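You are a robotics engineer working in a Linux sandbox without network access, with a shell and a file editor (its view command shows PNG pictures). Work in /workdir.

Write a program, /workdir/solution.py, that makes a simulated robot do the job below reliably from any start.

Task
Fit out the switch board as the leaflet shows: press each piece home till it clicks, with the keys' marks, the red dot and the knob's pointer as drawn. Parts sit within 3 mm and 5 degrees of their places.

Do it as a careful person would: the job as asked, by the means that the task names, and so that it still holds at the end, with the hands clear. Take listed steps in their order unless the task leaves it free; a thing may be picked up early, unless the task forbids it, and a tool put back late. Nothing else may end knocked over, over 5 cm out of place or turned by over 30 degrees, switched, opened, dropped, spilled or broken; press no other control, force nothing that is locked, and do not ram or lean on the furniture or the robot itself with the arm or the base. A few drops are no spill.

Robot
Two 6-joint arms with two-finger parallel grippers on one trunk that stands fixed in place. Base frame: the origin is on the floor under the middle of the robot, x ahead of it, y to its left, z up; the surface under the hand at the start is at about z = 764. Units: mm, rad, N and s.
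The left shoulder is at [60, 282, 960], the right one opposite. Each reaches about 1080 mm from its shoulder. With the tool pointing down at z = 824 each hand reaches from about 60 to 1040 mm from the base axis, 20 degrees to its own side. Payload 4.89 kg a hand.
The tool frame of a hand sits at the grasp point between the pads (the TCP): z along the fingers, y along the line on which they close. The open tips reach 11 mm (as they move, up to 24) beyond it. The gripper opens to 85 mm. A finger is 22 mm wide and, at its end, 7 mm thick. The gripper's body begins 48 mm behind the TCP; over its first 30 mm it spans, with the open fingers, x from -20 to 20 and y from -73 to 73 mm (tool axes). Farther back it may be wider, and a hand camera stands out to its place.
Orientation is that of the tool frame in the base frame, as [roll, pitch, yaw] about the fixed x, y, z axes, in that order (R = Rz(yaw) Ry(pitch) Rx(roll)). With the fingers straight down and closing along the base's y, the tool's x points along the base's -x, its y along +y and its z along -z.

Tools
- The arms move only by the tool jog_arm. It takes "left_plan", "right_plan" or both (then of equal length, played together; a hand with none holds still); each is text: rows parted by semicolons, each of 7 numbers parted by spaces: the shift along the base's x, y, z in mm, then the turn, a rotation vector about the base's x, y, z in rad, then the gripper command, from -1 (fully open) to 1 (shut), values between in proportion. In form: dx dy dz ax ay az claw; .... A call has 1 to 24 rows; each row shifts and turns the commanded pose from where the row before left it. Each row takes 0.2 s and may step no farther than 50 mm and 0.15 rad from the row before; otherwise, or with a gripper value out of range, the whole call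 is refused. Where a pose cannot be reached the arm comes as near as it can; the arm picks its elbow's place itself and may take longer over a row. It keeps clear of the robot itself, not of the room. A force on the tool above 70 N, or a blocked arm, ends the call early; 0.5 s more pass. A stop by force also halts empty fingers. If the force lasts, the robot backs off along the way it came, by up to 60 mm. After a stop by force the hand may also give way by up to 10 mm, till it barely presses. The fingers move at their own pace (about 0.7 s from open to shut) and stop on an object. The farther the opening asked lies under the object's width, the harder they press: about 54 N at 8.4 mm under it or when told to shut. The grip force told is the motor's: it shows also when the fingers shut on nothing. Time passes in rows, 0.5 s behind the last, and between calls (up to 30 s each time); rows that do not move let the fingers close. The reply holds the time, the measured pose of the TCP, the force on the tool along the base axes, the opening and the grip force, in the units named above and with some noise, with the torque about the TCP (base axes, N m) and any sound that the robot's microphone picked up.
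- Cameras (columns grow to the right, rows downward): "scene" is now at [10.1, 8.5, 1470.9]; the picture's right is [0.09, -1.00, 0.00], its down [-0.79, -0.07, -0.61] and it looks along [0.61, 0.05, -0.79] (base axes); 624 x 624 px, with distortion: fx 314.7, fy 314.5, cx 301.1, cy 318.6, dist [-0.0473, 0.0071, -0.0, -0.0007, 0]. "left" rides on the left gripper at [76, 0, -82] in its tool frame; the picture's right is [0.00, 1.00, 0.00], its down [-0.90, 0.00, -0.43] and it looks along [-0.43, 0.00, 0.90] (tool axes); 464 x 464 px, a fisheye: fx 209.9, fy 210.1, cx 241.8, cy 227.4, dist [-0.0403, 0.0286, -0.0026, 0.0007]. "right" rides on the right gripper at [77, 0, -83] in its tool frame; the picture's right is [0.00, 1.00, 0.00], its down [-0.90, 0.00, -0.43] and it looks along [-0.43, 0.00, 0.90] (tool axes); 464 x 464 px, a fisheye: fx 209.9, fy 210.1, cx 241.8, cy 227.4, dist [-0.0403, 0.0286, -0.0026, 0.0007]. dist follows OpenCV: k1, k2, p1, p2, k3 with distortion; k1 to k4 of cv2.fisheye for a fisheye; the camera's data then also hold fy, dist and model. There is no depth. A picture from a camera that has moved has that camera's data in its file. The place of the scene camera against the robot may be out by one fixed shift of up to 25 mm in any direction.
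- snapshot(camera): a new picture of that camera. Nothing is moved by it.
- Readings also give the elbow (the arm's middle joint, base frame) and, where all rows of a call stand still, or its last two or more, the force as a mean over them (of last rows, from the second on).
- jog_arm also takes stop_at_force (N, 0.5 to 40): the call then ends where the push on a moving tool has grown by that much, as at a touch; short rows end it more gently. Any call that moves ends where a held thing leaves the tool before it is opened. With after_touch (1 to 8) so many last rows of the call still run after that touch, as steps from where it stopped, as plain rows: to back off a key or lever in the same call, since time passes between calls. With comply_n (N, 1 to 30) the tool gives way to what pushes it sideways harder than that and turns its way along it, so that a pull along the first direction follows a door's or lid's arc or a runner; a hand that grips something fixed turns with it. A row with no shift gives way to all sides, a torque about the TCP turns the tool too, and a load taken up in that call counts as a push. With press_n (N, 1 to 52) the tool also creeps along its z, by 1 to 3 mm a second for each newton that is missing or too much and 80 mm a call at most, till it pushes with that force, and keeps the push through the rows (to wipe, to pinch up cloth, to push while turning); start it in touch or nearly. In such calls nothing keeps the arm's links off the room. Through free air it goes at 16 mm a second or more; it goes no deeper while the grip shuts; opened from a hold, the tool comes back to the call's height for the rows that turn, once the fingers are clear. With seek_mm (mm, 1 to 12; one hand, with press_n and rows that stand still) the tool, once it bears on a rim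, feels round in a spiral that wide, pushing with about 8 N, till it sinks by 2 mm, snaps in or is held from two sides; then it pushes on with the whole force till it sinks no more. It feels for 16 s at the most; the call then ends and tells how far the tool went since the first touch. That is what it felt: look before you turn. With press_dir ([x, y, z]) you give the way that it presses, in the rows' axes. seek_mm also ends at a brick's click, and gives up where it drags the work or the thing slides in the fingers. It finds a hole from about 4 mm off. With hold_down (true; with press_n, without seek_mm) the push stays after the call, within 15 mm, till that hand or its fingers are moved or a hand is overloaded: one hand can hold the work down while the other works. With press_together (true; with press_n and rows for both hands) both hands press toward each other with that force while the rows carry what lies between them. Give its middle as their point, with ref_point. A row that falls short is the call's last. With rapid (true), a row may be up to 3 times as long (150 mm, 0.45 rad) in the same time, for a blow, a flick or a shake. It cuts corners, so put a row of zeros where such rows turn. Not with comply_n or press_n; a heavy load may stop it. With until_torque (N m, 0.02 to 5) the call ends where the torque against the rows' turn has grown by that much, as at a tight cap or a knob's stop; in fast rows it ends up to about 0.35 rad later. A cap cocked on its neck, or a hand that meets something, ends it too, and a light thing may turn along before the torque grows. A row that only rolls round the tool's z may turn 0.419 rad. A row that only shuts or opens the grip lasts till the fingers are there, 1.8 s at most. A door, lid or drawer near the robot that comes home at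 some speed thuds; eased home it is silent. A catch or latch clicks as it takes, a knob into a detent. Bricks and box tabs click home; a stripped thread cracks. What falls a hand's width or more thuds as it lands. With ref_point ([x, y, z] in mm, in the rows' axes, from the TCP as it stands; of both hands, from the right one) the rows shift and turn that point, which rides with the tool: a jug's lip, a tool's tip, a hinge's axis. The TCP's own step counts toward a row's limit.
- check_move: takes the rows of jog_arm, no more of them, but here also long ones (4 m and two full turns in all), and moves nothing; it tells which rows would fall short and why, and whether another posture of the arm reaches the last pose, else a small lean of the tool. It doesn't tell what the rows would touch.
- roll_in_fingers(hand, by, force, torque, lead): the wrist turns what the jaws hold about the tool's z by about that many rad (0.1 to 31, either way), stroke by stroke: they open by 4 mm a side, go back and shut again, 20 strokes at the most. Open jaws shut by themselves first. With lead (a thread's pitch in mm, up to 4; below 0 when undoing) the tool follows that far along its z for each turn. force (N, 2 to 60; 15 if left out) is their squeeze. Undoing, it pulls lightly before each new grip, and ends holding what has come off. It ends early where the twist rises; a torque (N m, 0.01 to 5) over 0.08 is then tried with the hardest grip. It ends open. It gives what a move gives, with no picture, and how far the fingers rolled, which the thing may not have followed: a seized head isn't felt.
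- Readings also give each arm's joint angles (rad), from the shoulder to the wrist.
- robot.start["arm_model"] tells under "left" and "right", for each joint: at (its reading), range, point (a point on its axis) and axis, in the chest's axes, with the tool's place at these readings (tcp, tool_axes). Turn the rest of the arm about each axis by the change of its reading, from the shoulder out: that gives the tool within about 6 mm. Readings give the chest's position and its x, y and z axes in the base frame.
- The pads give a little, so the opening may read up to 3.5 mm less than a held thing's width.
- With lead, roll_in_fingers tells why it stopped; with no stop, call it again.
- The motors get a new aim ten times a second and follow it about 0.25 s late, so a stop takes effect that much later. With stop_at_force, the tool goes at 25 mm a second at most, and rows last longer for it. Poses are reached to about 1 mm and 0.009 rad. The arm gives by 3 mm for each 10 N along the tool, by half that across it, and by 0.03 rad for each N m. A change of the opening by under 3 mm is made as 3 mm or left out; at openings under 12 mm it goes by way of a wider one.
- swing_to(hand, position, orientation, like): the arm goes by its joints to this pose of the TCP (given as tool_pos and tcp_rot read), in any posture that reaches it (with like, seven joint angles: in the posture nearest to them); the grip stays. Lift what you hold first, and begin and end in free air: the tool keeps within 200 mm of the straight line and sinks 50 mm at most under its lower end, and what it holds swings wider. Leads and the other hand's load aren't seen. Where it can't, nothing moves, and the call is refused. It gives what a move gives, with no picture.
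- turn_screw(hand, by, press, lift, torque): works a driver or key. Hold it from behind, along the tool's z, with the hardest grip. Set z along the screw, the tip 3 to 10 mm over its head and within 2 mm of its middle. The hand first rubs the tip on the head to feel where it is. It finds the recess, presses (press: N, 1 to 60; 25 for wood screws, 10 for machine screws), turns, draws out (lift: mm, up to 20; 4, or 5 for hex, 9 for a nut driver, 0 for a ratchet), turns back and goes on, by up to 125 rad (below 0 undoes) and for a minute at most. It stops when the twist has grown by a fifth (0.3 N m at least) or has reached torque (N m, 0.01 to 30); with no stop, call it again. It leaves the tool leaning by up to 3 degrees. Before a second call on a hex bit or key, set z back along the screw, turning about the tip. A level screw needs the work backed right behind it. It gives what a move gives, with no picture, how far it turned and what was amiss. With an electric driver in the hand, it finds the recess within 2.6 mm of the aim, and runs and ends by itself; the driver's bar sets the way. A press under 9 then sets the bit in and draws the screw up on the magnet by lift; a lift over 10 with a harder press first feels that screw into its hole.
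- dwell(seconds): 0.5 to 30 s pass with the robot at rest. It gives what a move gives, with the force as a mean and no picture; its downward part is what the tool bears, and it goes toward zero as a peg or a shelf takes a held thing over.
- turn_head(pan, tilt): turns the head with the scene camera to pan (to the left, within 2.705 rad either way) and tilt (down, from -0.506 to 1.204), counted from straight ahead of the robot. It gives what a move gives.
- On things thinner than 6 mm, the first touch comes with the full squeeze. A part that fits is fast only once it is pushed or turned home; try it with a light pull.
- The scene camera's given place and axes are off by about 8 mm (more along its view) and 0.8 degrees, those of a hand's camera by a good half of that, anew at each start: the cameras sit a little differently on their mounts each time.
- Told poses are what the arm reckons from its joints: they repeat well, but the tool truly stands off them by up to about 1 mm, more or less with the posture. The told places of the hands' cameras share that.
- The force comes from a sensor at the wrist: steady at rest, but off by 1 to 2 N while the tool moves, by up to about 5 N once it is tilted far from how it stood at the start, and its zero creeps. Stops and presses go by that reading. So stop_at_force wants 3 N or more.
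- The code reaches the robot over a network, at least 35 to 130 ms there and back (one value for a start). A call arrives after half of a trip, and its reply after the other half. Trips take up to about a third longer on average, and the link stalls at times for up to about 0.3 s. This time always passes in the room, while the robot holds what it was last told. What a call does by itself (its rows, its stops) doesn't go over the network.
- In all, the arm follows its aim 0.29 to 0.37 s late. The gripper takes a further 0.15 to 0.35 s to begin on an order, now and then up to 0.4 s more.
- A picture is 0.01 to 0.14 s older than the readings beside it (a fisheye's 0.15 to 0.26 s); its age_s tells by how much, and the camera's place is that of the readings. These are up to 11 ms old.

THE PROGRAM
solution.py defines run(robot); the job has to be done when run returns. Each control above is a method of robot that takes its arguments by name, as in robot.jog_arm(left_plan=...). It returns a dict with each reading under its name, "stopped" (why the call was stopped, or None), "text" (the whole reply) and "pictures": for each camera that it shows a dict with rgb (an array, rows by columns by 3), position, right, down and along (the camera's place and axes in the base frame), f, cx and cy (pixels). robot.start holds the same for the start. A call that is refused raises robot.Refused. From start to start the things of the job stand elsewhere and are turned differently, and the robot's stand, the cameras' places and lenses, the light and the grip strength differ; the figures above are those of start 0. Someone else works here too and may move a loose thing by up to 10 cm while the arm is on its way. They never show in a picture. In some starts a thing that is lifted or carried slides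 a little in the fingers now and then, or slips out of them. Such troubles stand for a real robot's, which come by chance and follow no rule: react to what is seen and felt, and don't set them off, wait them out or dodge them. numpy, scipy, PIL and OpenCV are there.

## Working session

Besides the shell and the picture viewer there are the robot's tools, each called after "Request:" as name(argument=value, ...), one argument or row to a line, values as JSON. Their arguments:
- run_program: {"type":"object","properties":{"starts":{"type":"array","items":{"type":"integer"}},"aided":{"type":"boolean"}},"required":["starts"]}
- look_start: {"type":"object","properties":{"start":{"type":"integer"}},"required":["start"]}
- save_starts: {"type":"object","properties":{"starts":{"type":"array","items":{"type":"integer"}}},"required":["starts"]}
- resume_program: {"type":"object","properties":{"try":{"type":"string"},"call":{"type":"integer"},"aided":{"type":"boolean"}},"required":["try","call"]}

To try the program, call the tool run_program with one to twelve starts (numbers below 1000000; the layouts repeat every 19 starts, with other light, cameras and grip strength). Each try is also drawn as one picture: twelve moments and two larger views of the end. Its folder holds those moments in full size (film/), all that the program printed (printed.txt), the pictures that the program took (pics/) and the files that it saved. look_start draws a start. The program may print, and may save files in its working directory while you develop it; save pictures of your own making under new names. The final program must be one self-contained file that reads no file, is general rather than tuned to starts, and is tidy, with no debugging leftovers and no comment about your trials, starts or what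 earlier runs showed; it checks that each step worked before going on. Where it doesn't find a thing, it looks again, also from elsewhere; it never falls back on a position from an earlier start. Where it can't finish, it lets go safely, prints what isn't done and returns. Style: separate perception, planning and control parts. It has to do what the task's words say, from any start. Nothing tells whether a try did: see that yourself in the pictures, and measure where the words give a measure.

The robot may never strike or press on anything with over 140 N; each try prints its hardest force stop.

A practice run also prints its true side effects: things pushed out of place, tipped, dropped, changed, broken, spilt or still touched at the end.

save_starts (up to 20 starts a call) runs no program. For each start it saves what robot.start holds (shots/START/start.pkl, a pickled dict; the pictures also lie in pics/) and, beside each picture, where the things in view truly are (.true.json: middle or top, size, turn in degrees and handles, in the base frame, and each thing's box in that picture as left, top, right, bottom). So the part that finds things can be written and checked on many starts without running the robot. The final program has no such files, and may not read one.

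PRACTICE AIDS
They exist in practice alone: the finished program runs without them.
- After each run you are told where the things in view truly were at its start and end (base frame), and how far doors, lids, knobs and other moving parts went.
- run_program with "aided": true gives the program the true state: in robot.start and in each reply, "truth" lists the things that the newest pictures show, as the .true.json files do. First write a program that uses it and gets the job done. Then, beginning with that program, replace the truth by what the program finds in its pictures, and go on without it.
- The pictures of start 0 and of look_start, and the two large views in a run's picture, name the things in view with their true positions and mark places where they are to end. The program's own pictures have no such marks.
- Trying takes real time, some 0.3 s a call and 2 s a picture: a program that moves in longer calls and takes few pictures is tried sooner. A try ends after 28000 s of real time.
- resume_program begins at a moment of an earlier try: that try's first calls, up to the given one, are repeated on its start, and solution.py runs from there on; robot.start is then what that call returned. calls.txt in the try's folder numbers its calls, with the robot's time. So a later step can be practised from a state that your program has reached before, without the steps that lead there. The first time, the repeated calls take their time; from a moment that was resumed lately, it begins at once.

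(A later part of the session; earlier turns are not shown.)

View /workdir/pics/m0.png

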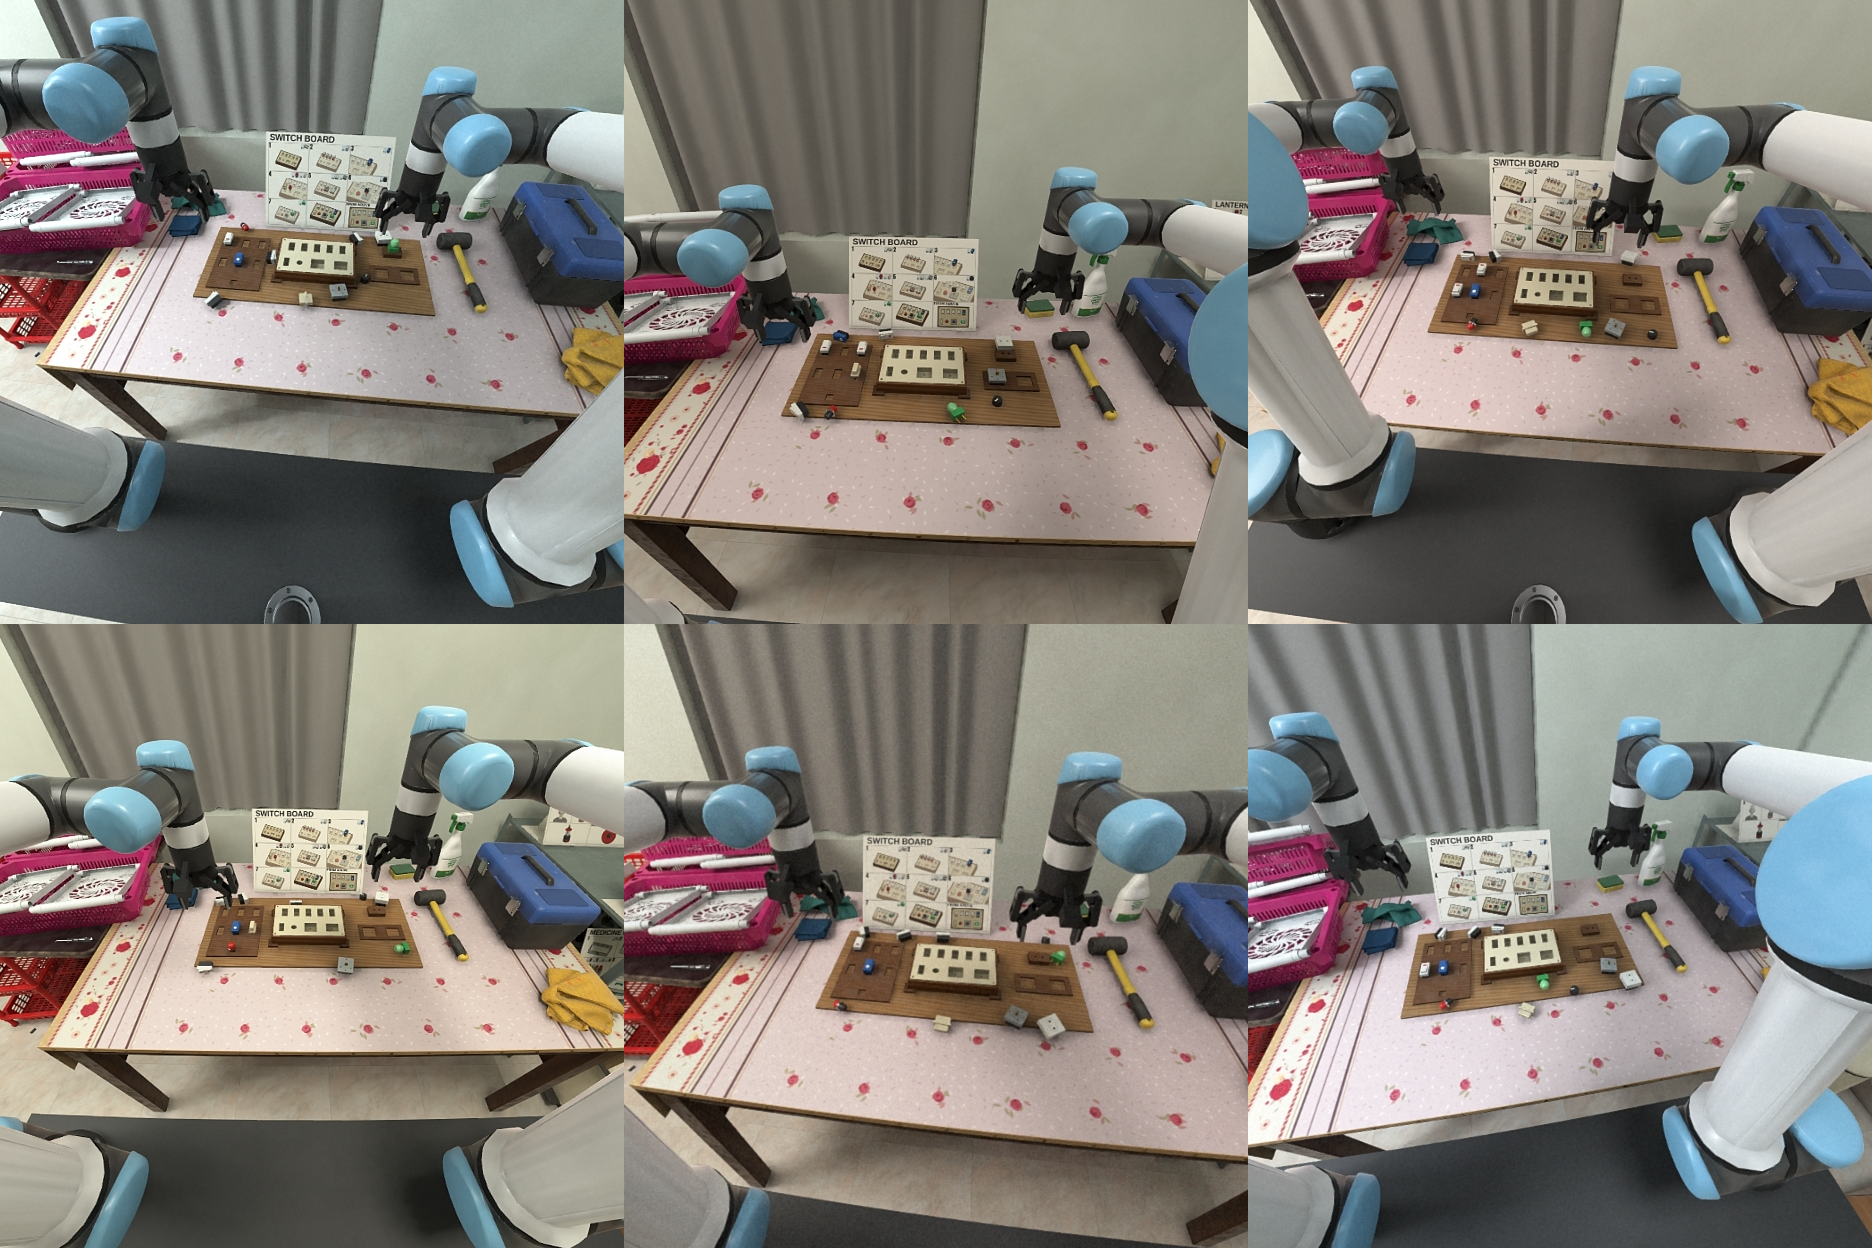

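Request:
look_start(
  start=1,
)

```text
t: 0.0
left_tool_pos: [578.7, 302.5, 1030.7]
left_tcp_rot: [3.142, 0.0, 3.14]
left_contact_force: [0.0, 0.0, 0.0]
left_torque: [0.0, 0.0, 0.0]
left_finger_gap: 85.2
left_grasp_force: 0.1
left_joint angles: [-0.031, 0.091, 0.0, 1.766, 1.857, 1.571, -0.033]
left_elbow: [98.9, 413.8, 1383.1]
right_tool_pos: [687.4, -251.2, 1045.4]
right_tcp_rot: [3.142, 0.0, 3.141]
right_contact_force: [0.0, 0.0, 0.0]
right_torque: [0.0, 0.0, 0.0]
right_finger_gap: 85.2
right_grasp_force: 0.1
right_joint angles: [0.056, 0.361, 0.0, 1.389, 1.751, 1.571, 0.056]
right_elbow: [210.0, -405.0, 1358.1]
chest position: [0.0, 0.1, 960.0]
chest axes: [[1.0, -0.0002, 0.0], [0.0002, 1.0, 0.0], [0.0, 0.0, 1.0]]
head pan, tilt: [0.051, 0.635]
pictures: runs/002_start1/pics/000_scene.png, runs/002_start1/pics/000_right.png, runs/002_start1/pics/000_left.png
```

```bash
cd /workdir; cat > lib0.py <<'E'
import numpy as np, pickle, time
from scipy.spatial.transform import Rotation as Rot
def rv(v): return Rot.from_rotvec(v).as_matrix()
def Rz(a): return rv([0,0,a])
DOWN=np.array([[-1.,0,0],[0,1,0],[0,0,-1]])
def frame(z,x):
    z=np.array(z,float); z/=np.linalg.norm(z); x=np.array(x,float); x=x-z*(x@z); x/=np.linalg.norm(x)
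    return np.c_[x,np.cross(z,x),z]
class Arm:
    def __init__(s,robot,side):
        s.r=robot; s.side=side; s.last=robot.start; s.claw=-1.0
        s.sync(robot.start)
    def sync(s,rep):
        s.last=rep
        s.p=np.array(rep[s.side+'_tool_pos'],float); s.R=Rot.from_euler('xyz',rep[s.side+'_tcp_rot']).as_matrix()
    def rows(s,p,R,step=45,ang=0.14,claw=None):
        if claw is not None: s.claw=claw
        d=np.array(p,float)-s.p; w=Rot.from_matrix(R@s.R.T).as_rotvec()
        n=max(1,int(np.ceil(max(np.linalg.norm(d)/step,np.linalg.norm(w)/ang))))
        return [list(d/n)+list(w/n)+[s.claw]]*n
    def jog(s,rows,**kw):
        for i in range(0,len(rows),24):
            t='; '.join(' '.join('%.5f'%x for x in r) for r in rows[i:i+24])
            rep=s.r.jog_arm(**{s.side+'_plan':t},**kw)
            s.sync(rep)
            if rep['stopped']: print('STOP',rep['stopped']); break
        return rep
    def go(s,p,R=None,step=45,ang=0.14,claw=None,**kw):
        R=s.R if R is None else R
        rep=s.jog(s.rows(p,R,step,ang,claw),**kw)
        print(s.side,'go',np.round(p,1),'->',s.p,'rot err',np.round(Rot.from_matrix(R@s.R.T).magnitude(),4),rep[s.side+'_joint angles'],'t',rep['t'], list(rep['pictures']))
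        return rep
E
cat > ex1.py <<'E'
def run(robot):
    L=Arm(robot,'left'); R=Arm(robot,'right')
    print(robot.start.get('truth'))
    R.go([500,-400,1050],DOWN)
    # camera looks along tool (-0.43,0,0.9): pitch tool forward
    def look(arm,campos,along,cam):
        a=np.array(along,float); a/=np.linalg.norm(a)
        pit=np.arctan2(a[0],-a[2])-np.radians(25.4)
        Rt=rv([0,-pit,0])@DOWN
        p=np.array(campos)-Rt@np.array([76,0,-82.])
        r=arm.go(p,Rt); print(r['text'])
        r=robot.snapshot(camera=cam); print(r['text'])
    look(L,[780,60,1000],[1,0,-0.4],'left')
    for z in (990,930):
        for y in (130,50,-30):
            look(L,[880,y,z],[1,0,-0.25 if z>950 else -0.45],'left')
E
cat lib0.py ex1.py > solution.py
```

```text
(no output)
```

Request:
run_program(
  starts=[1],
  aided=true,
)

```text
start 1: the program ran to its end; ended at 16 s after 15 calls; force stops 0; side effects: none; picture: runs/003_start1/film.png
truly, at the start (base frame, mm): piano switch middle [818.0, 315.0, 789.0], turned -90.0 degrees; piano switch middle [900.0, 145.0, 784.0], turned 14.0 degrees; piano switch middle [818.0, 205.0, 789.0], turned -90.0 degrees; piano switch middle [583.0, 321.0, 784.0], turned -64.0 degrees; bell push middle [881.0, 285.0, 784.0], turned -22.0 degrees; china fuse middle [723.0, 205.0, 790.0], turned -90.0 degrees; pilot lamp middle [583.0, 241.0, 784.0], turned -32.0 degrees; fan regulator middle [723.0, -185.0, 791.0], turned -90.0 degrees; two-pin socket middle [862.0, -223.0, 788.0], turned -87.0 degrees; fan knob middle [644.0, -179.0, 781.0], turned 47.0 degrees; night lamp middle [599.0, -70.0, 784.0], turned 123.0 degrees; rubber mallet middle [760.0, -450.0, 793.0], turned 6.0 degrees; switch board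 middle [743.0, 20.0, 792.0], turned -90.0 degrees; switch parts board middle [743.0, 20.0, 776.0], turned -90.0 degrees; right tool box catch middle [738.0, -627.0, 896.0], turned to 0.0 degrees (shut 0.0, open 100.0)
truly, at the end (base frame, mm): piano switch middle [818.0, 315.0, 789.0], turned -90.0 degrees; piano switch middle [900.0, 145.0, 784.0], turned 14.0 degrees; piano switch middle [818.0, 205.0, 789.0], turned -90.0 degrees; piano switch middle [583.0, 321.0, 784.0], turned -64.0 degrees; bell push middle [881.0, 285.0, 784.0], turned -22.0 degrees; china fuse middle [723.0, 205.0, 790.0], turned -90.0 degrees; pilot lamp middle [583.0, 241.0, 784.0], turned -32.0 degrees; fan regulator middle [723.0, -185.0, 791.0], turned -90.0 degrees; two-pin socket middle [862.0, -223.0, 788.0], turned -87.0 degrees; fan knob middle [644.0, -179.0, 781.0], turned 47.0 degrees; night lamp middle [599.0, -70.0, 784.0], turned 123.0 degrees; switch leaflet middle [1043.0, 66.0, 897.0], turned -89.0 degrees; switch board middle [743.0, 20.0, 792.0], turned -90.0 degrees; switch parts board middle [743.0, 20.0, 776.0], turned -90.0 degrees; right tool box catch middle [738.0, -627.0, 896.0], turned to 0.0 degrees (shut 0.0, open 100.0); sponge middle [1080.0, -380.0, 780.0]
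truly, parts that move: right tool box catch turns from 0 (shut) to 100 (open) degrees: 0 at the start, 0 to 0 on the way, 0 at the end
t_finger_gap: 85.2
left_grasp_force: 0.0
left_joint angles: [0.199, 1.058, 0.0, 0.857, 2.613, 1.7, 0.147]
left_elbow: [421.8, 340.1, 1169.0]
right_tool_pos: [500.1, -399.5, 1049.9]
right_tcp_rot: [-3.142, 0.0, -3.142]
right_contact_force: [-0.4, 0.1, 0.3]
right_torque: [-0.01, -0.08, 0.0]
right_finger_gap: 85.2
right_grasp_force: 0.0
right_joint angles: [-0.264, -0.147, 0.0, 1.944, 1.798, 1.571, -0.262]
right_elbow: [2.1, -396.9, 1379.9]
left joints allow a turn about the tool's z of: [3.142, -2.793]
chest position: [0.0, 0.1, 960.0]
chest axes: [[1.0, 0.0, 0.0], [0.0, 1.0, 0.0], [0.0, 0.0, 1.0]]
head pan, tilt: [0.051, 0.635]
taken
left go [991.   50.  916.8] -> [990.7  49.  916.4] rot err 0.0047 [0.29, 1.157, 0.0, 0.654, 2.498, 1.752, 0.223] t 14.8 []
t: 14.8
left_tool_pos: [990.7, 49.0, 916.4]
left_tcp_rot: [-3.136, 0.705, -3.14]
left_contact_force: [-1.6, 0.3, -0.1]
left_torque: [-0.06, -0.2, -0.02]
left_finger_gap: 85.2
left_grasp_force: 0.1
left_joint angles: [0.29, 1.157, 0.0, 0.654, 2.498, 1.752, 0.223]
left_elbow: [431.0, 301.9, 1130.8]
right_tool_pos: [500.2, -399.6, 1049.9]
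right_tcp_rot: [-3.142, 0.0, 3.14]
right_contact_force: [0.4, -0.8, 0.0]
right_torque: [0.09, 0.05, 0.02]
right_finger_gap: 85.2
right_grasp_force: 0.0
right_joint angles: [-0.264, -0.147, 0.0, 1.944, 1.798, 1.571, -0.262]
right_elbow: [2.1, -396.9, 1379.9]
left joints allow a turn about the tool's z of: [3.142, -2.793]
chest position: [0.0, 0.0, 960.0]
chest axes: [[1.0, -0.0001, 0.0], [0.0001, 1.0, 0.0], [0.0, 0.0, 1.0]]
head pan, tilt: [0.051, 0.635]
taken
left go [991.  -30.  916.8] -> [991.1 -29.  916.6] rot err 0.0055 [0.375, 1.356, 0.0, 0.241, 2.262, 1.812, 0.293] t 16.0 []
t: 16.0
left_tool_pos: [991.1, -29.0, 916.6]
left_tcp_rot: [3.14, 0.7, -3.14]
left_contact_force: [-1.6, 0.1, 0.1]
left_torque: [-0.05, -0.19, -0.01]
left_finger_gap: 85.2
left_grasp_force: 0.1
left_joint angles: [0.375, 1.356, 0.0, 0.241, 2.262, 1.812, 0.293]
left_elbow: [443.9, 261.1, 1050.0]
right_tool_pos: [500.2, -399.7, 1049.9]
right_tcp_rot: [-3.142, 0.0, -3.142]
right_contact_force: [-0.1, 0.0, 0.2]
right_torque: [-0.01, -0.01, 0.0]
right_finger_gap: 85.2
right_grasp_force: 0.1
right_joint angles: [-0.264, -0.147, 0.0, 1.944, 1.798, 1.571, -0.262]
right_elbow: [2.1, -396.9, 1379.9]
left joints allow a turn about the tool's z of: [3.316, -2.618]
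chest position: [0.0, 0.0, 960.0]
chest axes: [[1.0, -0.0001, 0.0], [0.0001, 1.0, 0.0001], [0.0, -0.0001, 1.0]]
head pan, tilt: [0.051, 0.635]
taken
```

```bash
cd /workdir; ls runs/003_start1 runs/003_start1/pics; head -c 2500 runs/003_start1/printed.txt; cat runs/003_start1/calls.txt | cut -c1-150
python3 - <<'E'
import cv2, numpy as np, glob
fs=sorted(glob.glob('/workdir/runs/003_start1/pics/*left.png'))
ims=[cv2.imread(f) for f in fs][-7:]
ims.append(np.zeros_like(ims[0]))
cv2.imwrite('/workdir/pics/a.png',np.vstack([np.hstack(ims[:4]),np.hstack(ims[4:])]))
E
```

```text
runs/003_start1:
calls.txt
film
film.png
pics
printed.txt
solution.py

runs/003_start1/pics:
000_left.json
000_left.png
000_right.json
000_right.png
000_scene.json
000_scene.png
004_left.json
004_left.png
006_left.json
006_left.png
008_left.json
008_left.png
011_left.json
011_left.png
013_left.json
013_left.png
015_left.json
015_left.png
017_left.json
017_left.png
[{'name': 'piano switch', 'centre': [818.0, 315.0, 789.0], 'size': [24.0, 44.0, 34.0], 'yaw': -90.0, 'tilt': 0, 'foot_top_z': [772.0, 806.0]}, {'name': 'piano switch', 'centre': [900.0, 145.0, 784.0], 'size': [24.0, 44.0, 34.0], 'yaw': 14.0, 'tilt': 90, 'foot_top_z': [772.0, 796.0]}, {'name': 'piano switch', 'centre': [818.0, 205.0, 789.0], 'size': [24.0, 44.0, 34.0], 'yaw': -90.0, 'tilt': 0, 'foot_top_z': [772.0, 806.0]}, {'name': 'piano switch', 'centre': [583.0, 321.0, 784.0], 'size': [24.0, 44.0, 34.0], 'yaw': -64.0, 'tilt': 90, 'foot_top_z': [772.0, 796.0]}, {'name': 'bell push', 'centre': [881.0, 285.0, 784.0], 'size': [24.0, 44.0, 34.0], 'yaw': -22.0, 'tilt': 90, 'foot_top_z': [772.0, 796.0]}, {'name': 'china fuse', 'centre': [723.0, 205.0, 790.0], 'size': [22.0, 44.0, 37.0], 'yaw': -90.0, 'tilt': 0, 'foot_top_z': [772.0, 809.0]},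 {'name': 'pilot lamp', 'centre': [583.0, 241.0, 784.0], 'size': [25.0, 25.0, 36.0], 'yaw': -32.0, 'tilt': 90, 'foot_top_z': [772.0, 797.0]}, {'name': 'fan regulator', 'centre': [723.0, -185.0, 791.0], 'size': [46.0, 46.0, 38.0], 'yaw': -90.0, 'tilt': 0, 'foot_top_z': [772.0, 810.0]}, {'name': 'two-pin socket', 'centre': [862.0, -223.0, 788.0], 'size': [46.0, 46.0, 33.0], 'yaw': -87.0, 'tilt': 0, 'foot_top_z': [772.0, 805.0]}, {'name': 'fan knob', 'centre': [644.0, -179.0, 781.0], 'size': [26.0, 26.0, 18.0], 'yaw': 47.0, 'tilt': 0, 'foot_top_z': [772.0, 790.0]}, {'name': 'night lamp', 'centre': [599.0, -70.0, 784.0], 'size': [34.0, 26.0, 59.0], 'yaw': 123.0, 'tilt': 88, 'foot_top_z': [771.0, 798.0]}, {'name': 'rubber mallet', 'centre': [760.0, -450.0, 793.0], 'size': [319.0, 101.0, 58.0], 'yaw': 6.0, 'tilt': 0, 'foot_top_z': [764.0, 822.0], 'handles': [[660.0, -461.0, 779.0]]}, {'name': 'switch board', 'centre': [743.0, 20.0, 792.0], 'size': [238.0, 158.0, 40.0], 'yaw': -90.0, 'tilt': 0, 'foot_top_z': [772.0, 812.0]}, {'name': 'switch parts board', 'centre': [743.0, 20.0, 776.0], 'size': [700.0, 330.0, 24.0], 'yaw': -90.0, 'tilt': 0, 'foot_top_z': [764.0, 788.0]}, {'name': 'right tool box catch', 'centre': [738.0, -627.0, 896.0], 'handles': [[738.0, -620.0, 913.0]], 'moves': 'turns', 'axis': [-1.0, 0.0, 0.0], 'pivot': [738.0, -633.0, 866.0], 'now': 0.0, 'shut_open': [0.0, 100.0]}]
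right go [ 500 -400 1050] -> [ 500.3 -399.5 1049.6] rot err 0.0047 [-0.264, -0.147, 0.0, 1.948, 1.801, 1.567, -0.264] t 1.9 []
left go [891.5  60.  991.5] -> [892.2  60.6 991.5] rot err 0.004 [0.316, 0.813, 0.0, 1.148, 2.686, 1.785, 0.239] t 5.4 [1 1.9 s jog_arm
2 5.4 s jog_arm
3 5.4 s snapshot
4 7.7 s jog_arm
5 7.8 s snapshot
6 8.9 s jog_arm
7 8.9 s snapshot
8 11.0 s jog_arm
9 11.0 s snapshot
10 13.5 s jog_arm
11 13.6 s snapshot
12 14.8 s jog_arm
13 14.9 s snapshot
14 16.0 s jog_arm
15 16.0 s snapshot
```

View /workdir/pics/a.png

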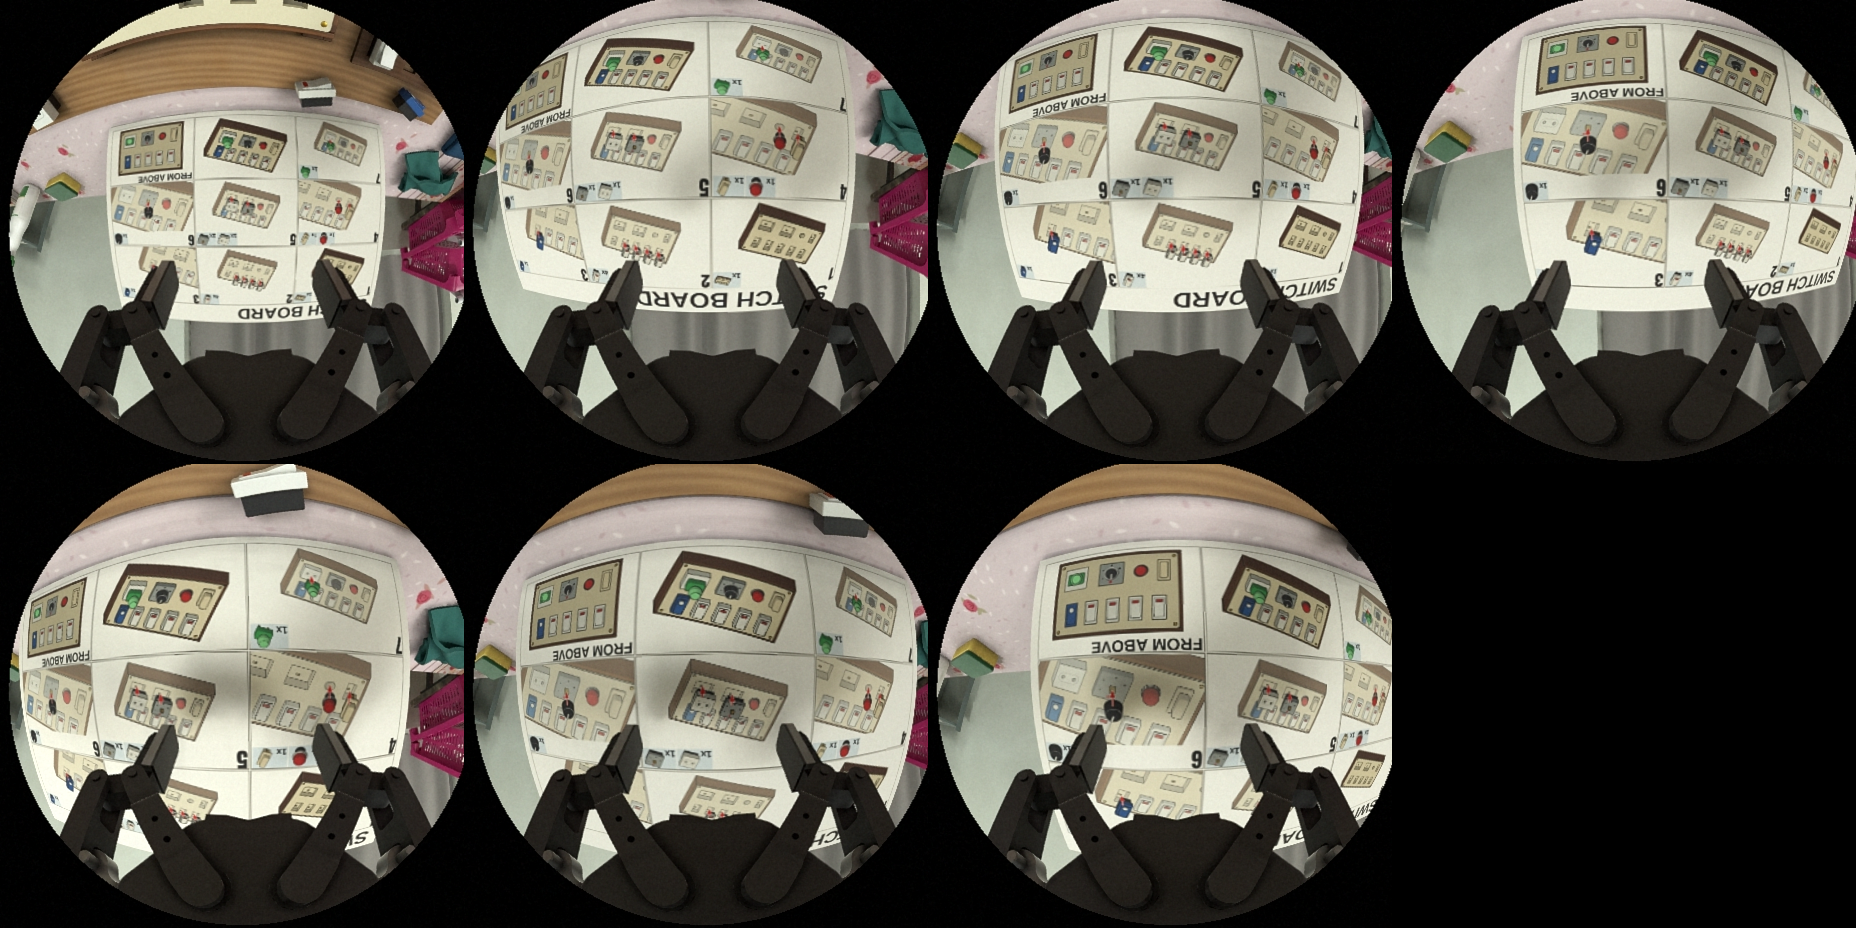

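View /workdir/runs/003_start1/film.png

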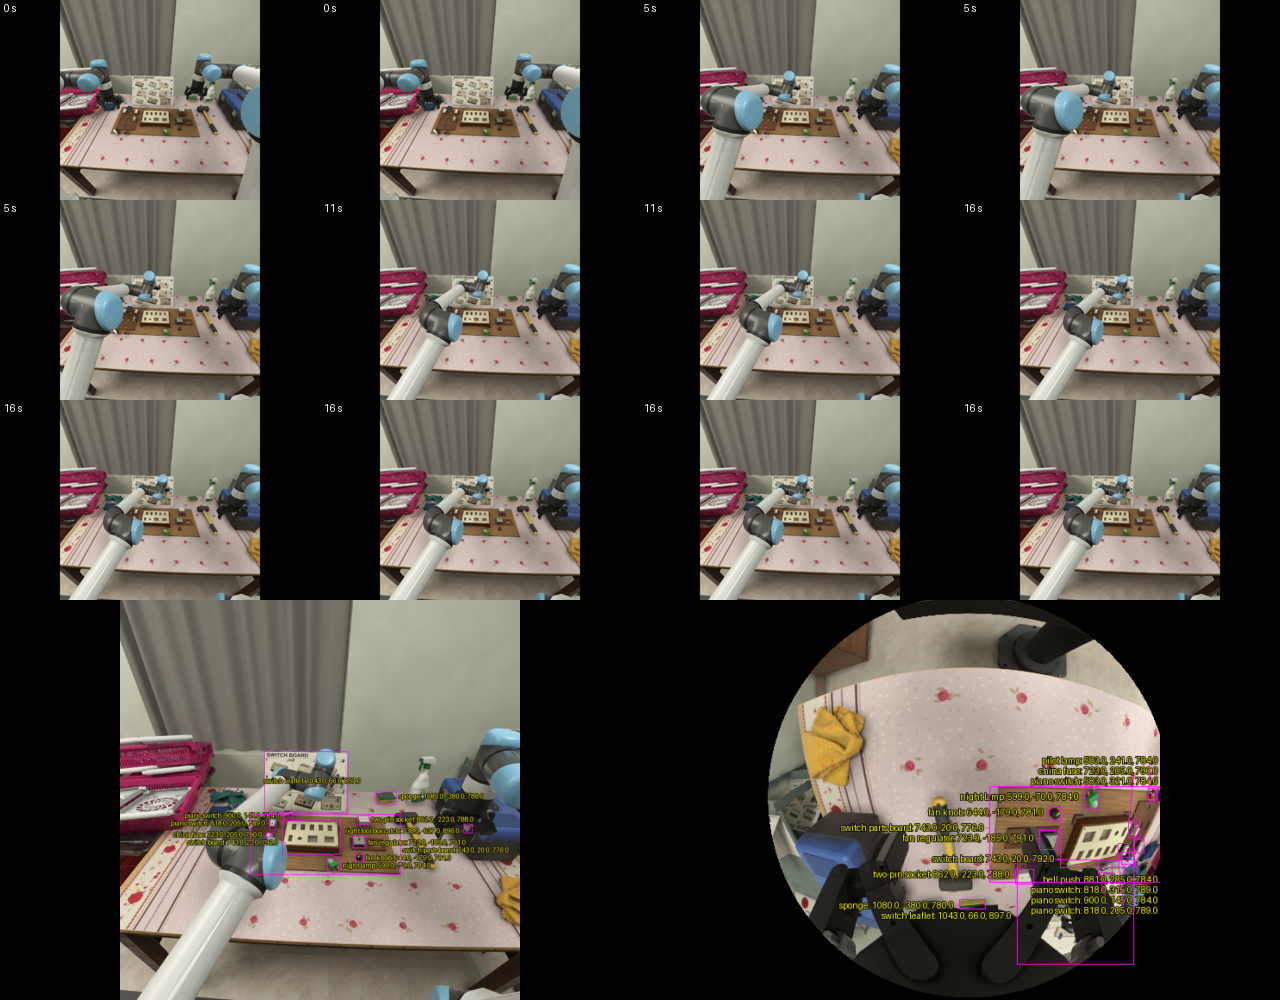

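```bash
cd /workdir; python3 - <<'E'
import cv2, numpy as np, glob
a=cv2.imread('runs/003_start1/pics/017_left.png')[::-1,::-1]
b=cv2.imread('runs/003_start1/pics/015_left.png')[::-1,::-1]
A=cv2.resize(a[170:390,170:380],None,fx=5,fy=5,interpolation=cv2.INTER_LANCZOS4)
B=cv2.resize(b[170:390,130:300],None,fx=5,fy=5,interpolation=cv2.INTER_LANCZOS4)
cv2.imwrite('pics/a.png',np.hstack([B,A]))
E
```

```text
(no output)
```

View /workdir/pics/a.png

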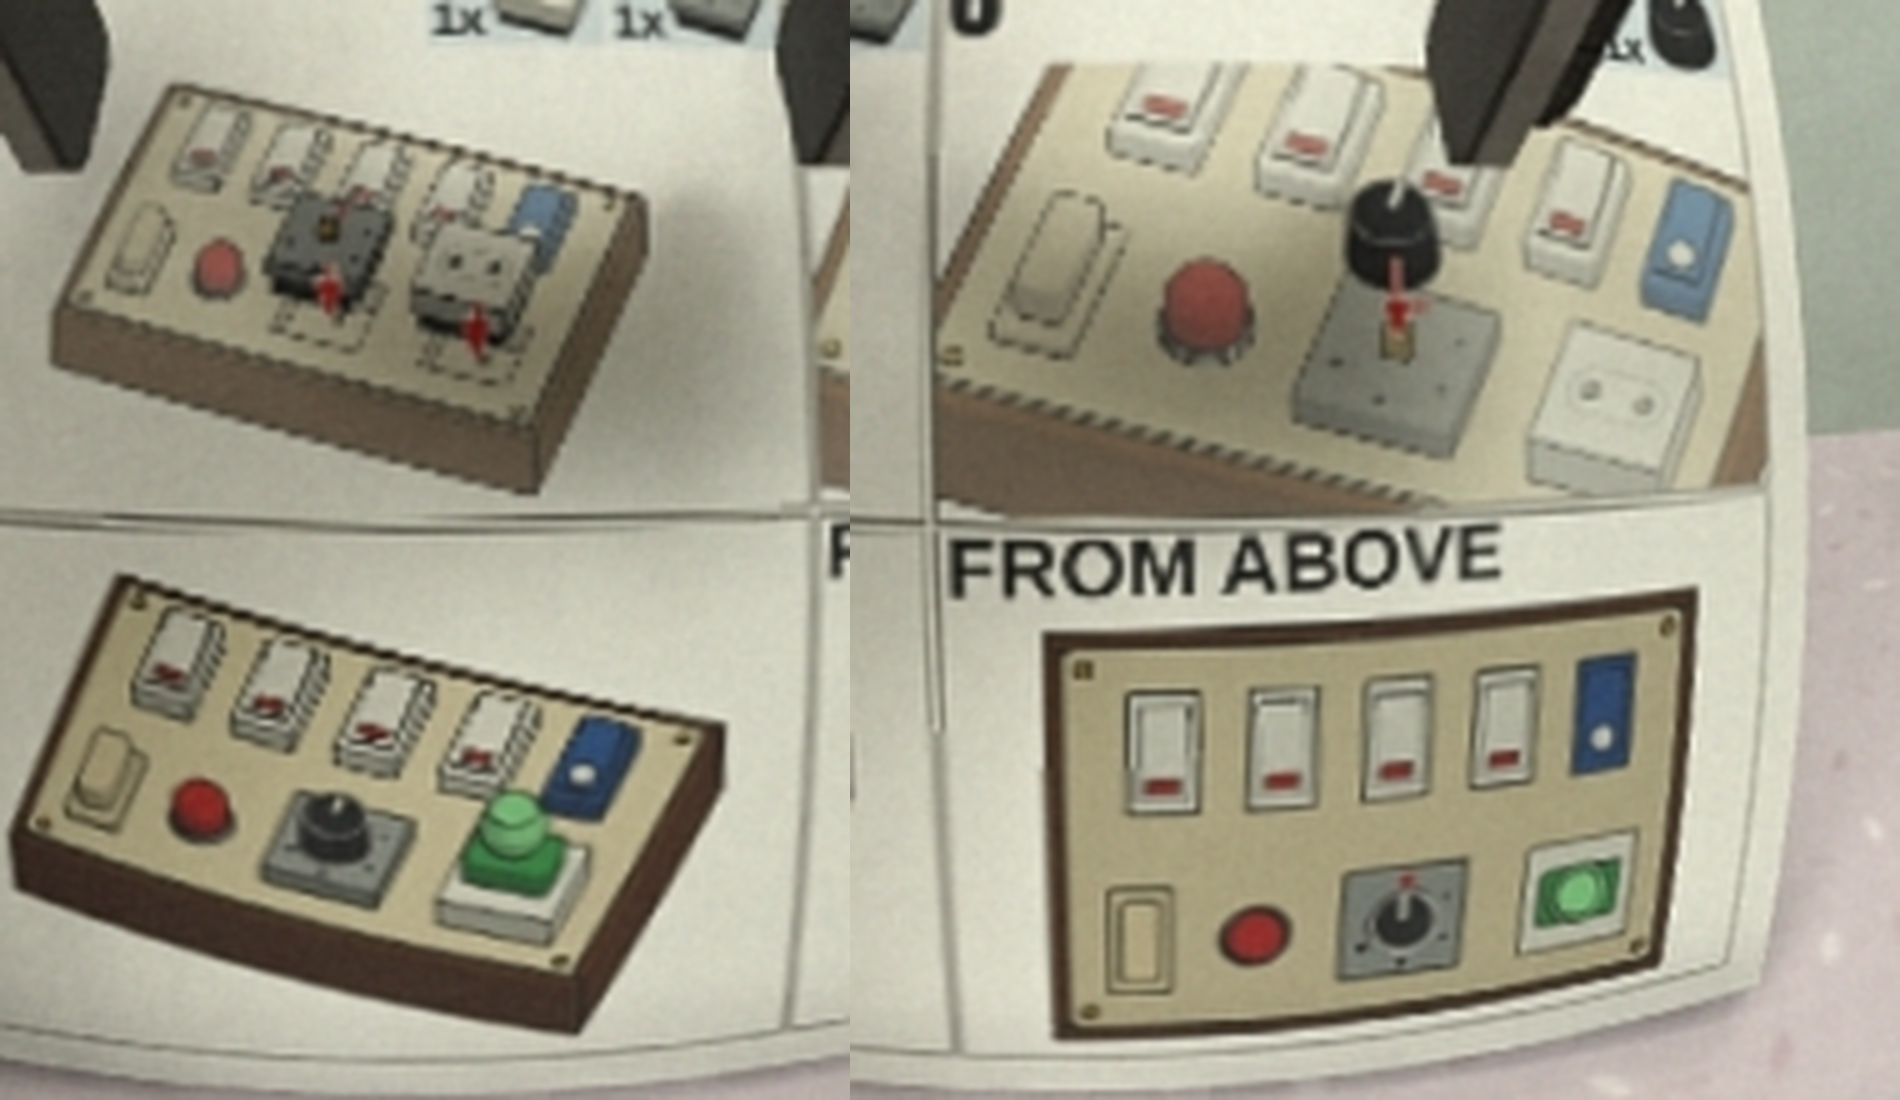

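```bash
cd /workdir; cat > camlib.py <<'E'
import numpy as np, cv2, json
class Cam:
    def __init__(s,d,rgb=None):
        s.p=np.array(d['position'],float); M=np.c_[d['right'],d['down'],d['along']]
        u,_,vt=np.linalg.svd(M); s.R=u@vt
        s.fx=d['f']; s.fy=d['fy']; s.cx=d['cx']; s.cy=d['cy']; s.k=np.array(d['dist'],float); s.fish=d['model']=='fisheye'
        s.rgb=d.get('rgb',rgb)
    def proj(s,P):
        P=np.asarray(P,float); q=(P-s.p)@s.R; x,y,z=q[...,0],q[...,1],q[...,2]; k=s.k
        if s.fish:
            r=np.hypot(x,y)+1e-9; t=np.arctan2(r,z); t2=t*t
            d=t*(1+t2*(k[0]+t2*(k[1]+t2*(k[2]+t2*k[3]))))/r
            return np.stack([s.fx*x*d+s.cx,s.fy*y*d+s.cy],-1)
        x=x/z;y=y/z;r2=x*x+y*y;d=1+r2*(k[0]+r2*(k[1]+r2*k[4]))
        return np.stack([s.fx*(x*d+2*k[2]*x*y+k[3]*(r2+2*x*x))+s.cx,s.fy*(y*d+k[2]*(r2+2*y*y)+2*k[3]*x*y)+s.cy],-1)
    def plane(s,o,u,v,w,h,res):
        a,b=np.meshgrid((np.arange(int(w/res))+.5)*res-w/2,(np.arange(int(h/res))+.5)*res-h/2)
        uv=s.proj(np.array(o)+a[...,None]*np.array(u)+b[...,None]*np.array(v)).astype(np.float32)
        return cv2.remap(s.rgb,uv[...,0],uv[...,1],cv2.INTER_CUBIC)
def load(path):
    return Cam(json.load(open(path+'.json')),cv2.imread(path+'.png')[...,::-1].copy())
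def save(fn,im): cv2.imwrite(fn,np.ascontiguousarray(im[...,::-1]))
def grid(ims,n):
    ims=list(ims)
    while len(ims)%n: ims.append(np.zeros_like(ims[0]))
    return np.vstack([np.hstack(ims[i:i+n]) for i in range(0,len(ims),n)])
E
python3 - <<'E'
from camlib import *
ims=[]
for s in range(19):
    c=load(f'shots/{s}/pics/000_scene'); T=json.load(open(f'shots/{s}/pics/000_scene.true.json'))['things']
    b=[t for t in T if t['name']=='switch board'][0]['centre']
    ims.append(c.plane([b[0]+295,b[1]+30,870],[0,-1,0],[0,0,-1],380,250,1.0))
save('pics/a.png',grid(ims,5))
E
cat > ex2.py <<'E'
def run(robot):
    L=Arm(robot,'left'); R=Arm(robot,'right')
    T=[t for t in robot.start['truth'] if t['name'] in ('piano switch','bell push','china fuse','pilot lamp','fan regulator','two-pin socket','fan knob','night lamp')]
    B=np.array([t for t in robot.start['truth'] if t['name']=='switch board'][0]['centre'])
    R.go([500,-420,1000],DOWN)
    def look(arm,tgt,yaw,tilt,h,back):
        Rt=Rz(yaw)@rv([0,-tilt,0])@DOWN
        cam=np.array(tgt)+Rz(yaw)@np.array([-back,0,0]); 
        p=cam-Rt@np.array([76,0,-82.]); p[2]=h
        arm.go(p,Rt); arm.jog([[0,0,0,0,0,0,-1]])
        robot.snapshot(camera=arm.side)
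    for arm in (L,R):
        for yaw,tilt,h,back in ((0,0,900,40),(0,-0.35,880,0),(1.2,0,860,50),(-1.2,0,860,50),(0.6,0.3,860,90)):
            look(arm,B,yaw,tilt,h,back)
        seen=set()
        for t in T:
            key=(t['name'],t['tilt']>45)
            if (t['centre'][1]>B[1])!=(arm is L) or key in seen: continue
            seen.add(key); print(t)
            for yaw,tilt,h,back in ((0,0.25,838,45),(1.5,0.25,838,70),(-1.5,0.25,838,70),(0,-0.3,850,0)):
                look(arm,t['centre'],yaw,tilt,h,back)
        arm.go([500,420 if arm is L else -420,1000],DOWN)
E
cat lib0.py ex2.py > solution.py
```

```text
(no output)
```

View /workdir/pics/a.png

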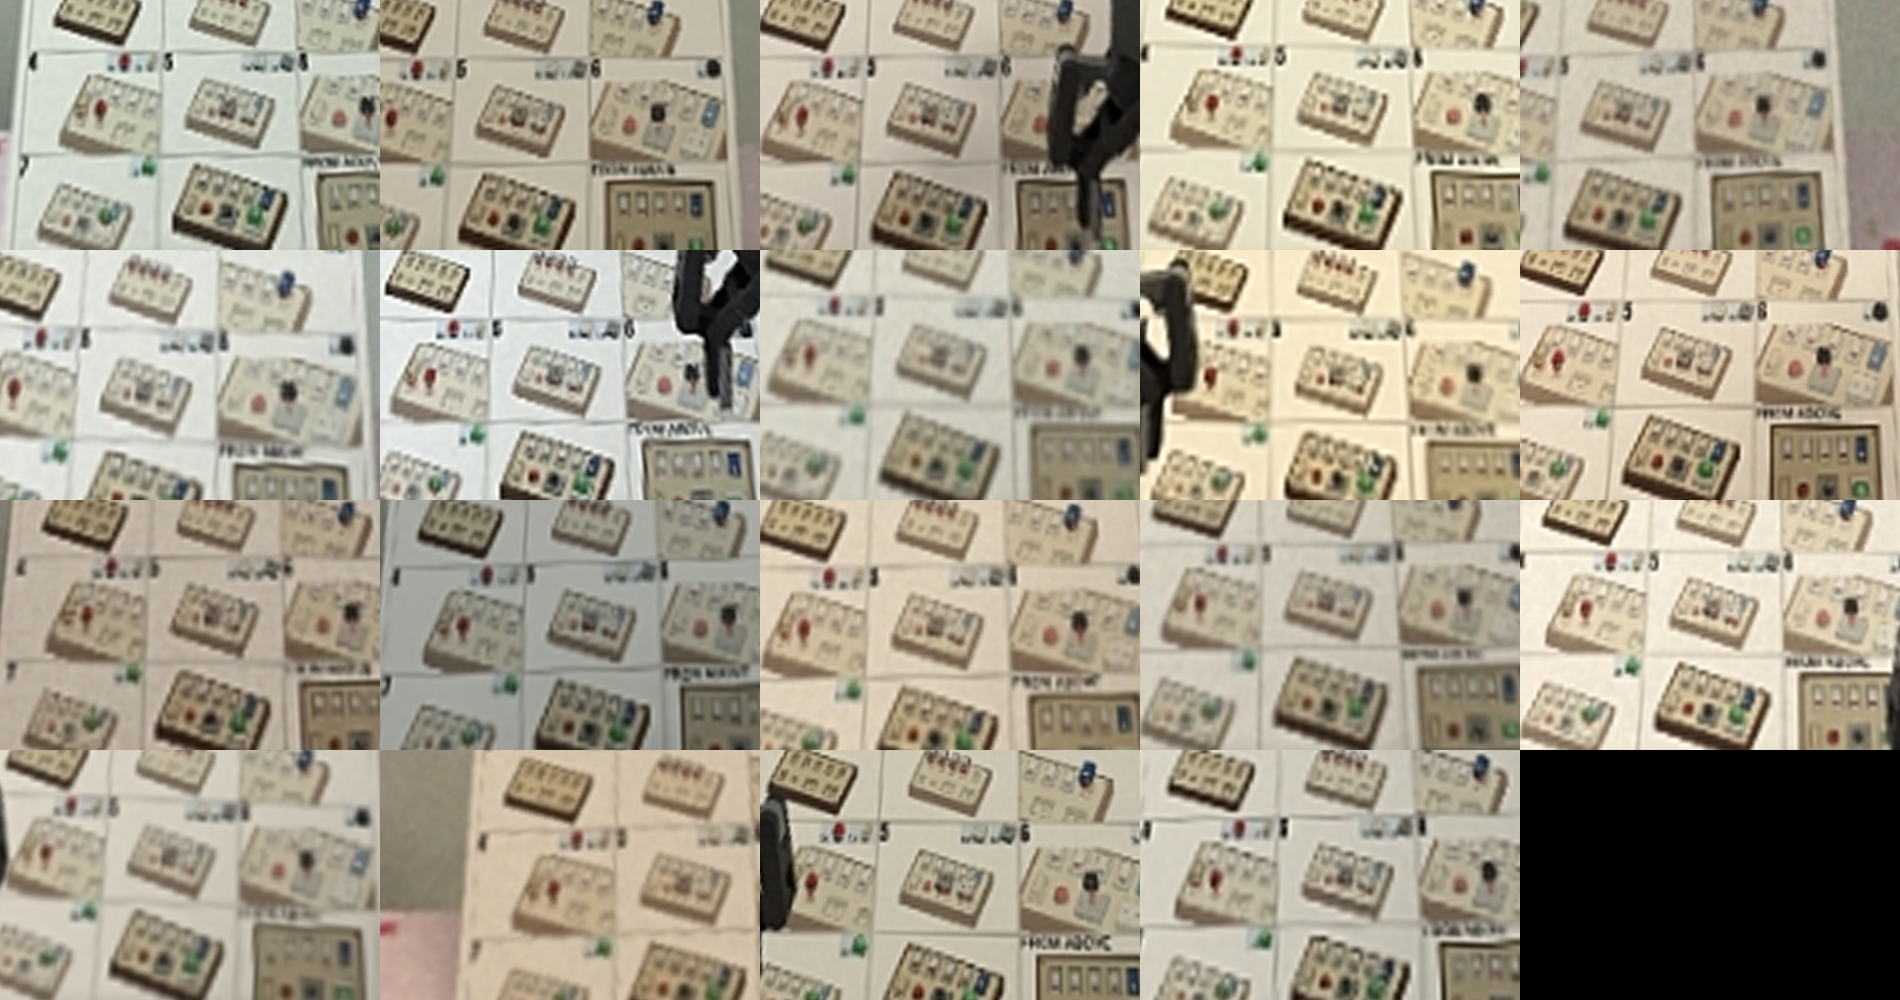

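Request:
run_program(
  starts=[1],
  aided=true,
)

```text
start 1: the program ran to its end; ended at 200 s after 141 calls; force stops 0; side effects: none; picture: runs/004_start1/film.png
truly, at the start (base frame, mm): piano switch middle [818.0, 315.0, 789.0], turned -90.0 degrees; piano switch middle [900.0, 145.0, 784.0], turned 14.0 degrees; piano switch middle [818.0, 205.0, 789.0], turned -90.0 degrees; piano switch middle [583.0, 321.0, 784.0], turned -64.0 degrees; bell push middle [881.0, 285.0, 784.0], turned -22.0 degrees; china fuse middle [723.0, 205.0, 790.0], turned -90.0 degrees; pilot lamp middle [583.0, 241.0, 784.0], turned -32.0 degrees; fan regulator middle [723.0, -185.0, 791.0], turned -90.0 degrees; two-pin socket middle [862.0, -223.0, 788.0], turned -87.0 degrees; fan knob middle [644.0, -179.0, 781.0], turned 47.0 degrees; night lamp middle [599.0, -70.0, 784.0], turned 123.0 degrees; rubber mallet middle [760.0, -450.0, 793.0], turned 6.0 degrees; switch board middle [743.0, 20.0, 792.0], turned -90.0 degrees; switch parts board middle [743.0, 20.0, 776.0], turned -90.0 degrees; right tool box catch middle [738.0, -627.0, 896.0], turned to 0.0 degrees (shut 0.0, open 100.0)
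truly, at the end (base frame, mm): piano switch middle [818.0, 315.0, 789.0], turned -90.0 degrees; piano switch middle [900.0, 145.0, 784.0], turned 14.0 degrees; piano switch middle [818.0, 205.0, 789.0], turned -90.0 degrees; piano switch middle [583.0, 321.0, 784.0], turned -64.0 degrees; bell push middle [881.0, 285.0, 784.0], turned -22.0 degrees; china fuse middle [723.0, 205.0, 790.0], turned -90.0 degrees; pilot lamp middle [583.0, 241.0, 784.0], turned -32.0 degrees; fan regulator middle [723.0, -185.0, 791.0], turned -90.0 degrees; two-pin socket middle [862.0, -223.0, 788.0], turned -87.0 degrees; fan knob middle [644.0, -179.0, 781.0], turned 47.0 degrees; night lamp middle [599.0, -70.0, 784.0], turned 123.0 degrees; yellow t-shirt middle [462.0, -750.0, 786.0], its own corners (two of the hem, then the upper outer ends) [[411.0, -773.0, 767.0], [466.0, -744.0, 766.0], [494.0, -812.0, 765.0], [418.0, -635.0, 765.0]], the middle of its top edge [507.0, -715.0, 766.0], 22% lying open; rubber mallet middle [760.0, -450.0, 793.0], turned 6.0 degrees
truly, parts that move: right tool box catch turns from 0 (shut) to 100 (open) degrees: 0 at the start, 0 to 0 on the way, 0 at the end
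[]
right go [ 724.7 -161.1  838. ] -> [ 725.1 -160.8  837.5] rot err 0.0025 [0.098, 0.656, 0.0, 1.539, 2.239, 1.325, -1.395] t 134.9 []
right go [ 724.7 -208.9  838. ] -> [ 725.3 -209.3  838.1] rot err 0.004 [0.199, 0.691, 0.0, 1.452, 2.114, 1.817, 1.703] t 141.0 []
right go [ 771.4 -185.   850. ] -> [ 770.7 -185.5  849.6] rot err 0.0074 [0.127, 0.902, 0.0, 0.962, 1.571, 1.536, 0.117] t 145.2 []
{'name': 'two-pin socket', 'centre': [862.0, -223.0, 788.0], 'size': [46.0, 46.0, 33.0], 'yaw': -87.0, 'tilt': 0, 'foot_top_z': [772.0, 805.0]}
right go [ 910.9 -223.   838. ] -> [ 910.8 -223.2  838.4] rot err 0.011 [0.077, 0.96, 0.0, 1.016, 2.218, 1.585, 0.08] t 147.7 []
right go [ 863.7 -199.1  838. ] -> [ 864.  -198.7  837.9] rot err 0.0054 [0.033, 0.929, 0.0, 1.023, 1.979, 1.319, -1.466] t 151.7 []
right go [ 863.7 -246.9  838. ] -> [ 863.9 -247.4  838.2] rot err 0.0022 [0.12, 0.97, 0.0, 0.929, 1.887, 1.817, 1.623] t 157.9 []
right go [ 910.4 -223.   850. ] -> [ 899.8 -227.6  845.9] rot err 0.2817 [0.066, 1.37, 0.0, 0.049, 1.206, 1.562, 0.333] t 161.8 []
{'name': 'fan knob', 'centre': [644.0, -179.0, 781.0], 'size': [26.0, 26.0, 18.0], 'yaw': 47.0, 'tilt': 0, 'foot_top_z': [772.0, 790.0]}
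right go [ 692.9 -179.   838. ] -> [ 692.5 -179.7  839.4] rot err 0.0066 [0.178, 0.56, 0.0, 1.777, 2.587, 1.613, 0.171] t 164.9 []
right go [ 645.7 -155.1  838. ] -> [ 645.5 -155.7  838.6] rot err 0.0057 [0.12, 0.515, 0.0, 1.789, 2.358, 1.326, -1.372] t 168.8 []
right go [ 645.7 -202.9  838. ] -> [ 645.7 -200.9  838.4] rot err 0.0082 [0.239, 0.553, 0.0, 1.693, 2.21, 1.819, 1.738] t 174.9 []
right go [ 692.4 -179.   850. ] -> [ 692.6 -179.9  850.1] rot err 0.0059 [0.148, 0.726, 0.0, 1.283, 1.71, 1.531, 0.14] t 179.0 []
{'name': 'night lamp', 'centre': [599.0, -70.0, 784.0], 'size': [34.0, 26.0, 59.0], 'yaw': 123.0, 'tilt': 88, 'foot_top_z': [771.0, 798.0]}
right go [647.9 -70.  838. ] -> [647.  -69.4 838.4] rot err 0.0053 [0.372, 0.579, 0.0, 1.733, 2.545, 1.656, 0.361] t 181.7 []
right go [600.7 -46.1 838. ] -> [601.2 -46.5 838. ] rot err 0.0071 [0.311, 0.534, 0.0, 1.777, 2.412, 1.339, -1.176] t 185.6 []
right go [600.7 -93.9 838. ] -> [601.4 -94.3 838. ] rot err 0.0087 [0.419, 0.579, 0.0, 1.635, 2.133, 1.81, 1.932] t 191.7 []
right go [647.4 -70.  850. ] -> [646.7 -71.  849.9] rot err 0.0033 [0.307, 0.728, 0.0, 1.283, 1.723, 1.482, 0.291] t 195.9 []
right go [ 500 -420 1000] -> [ 499.  -419.5  999.8] rot err 0.0017 [-0.307, -0.113, 0.0, 2.051, 1.939, 1.573, -0.309] t 199.6 []
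```

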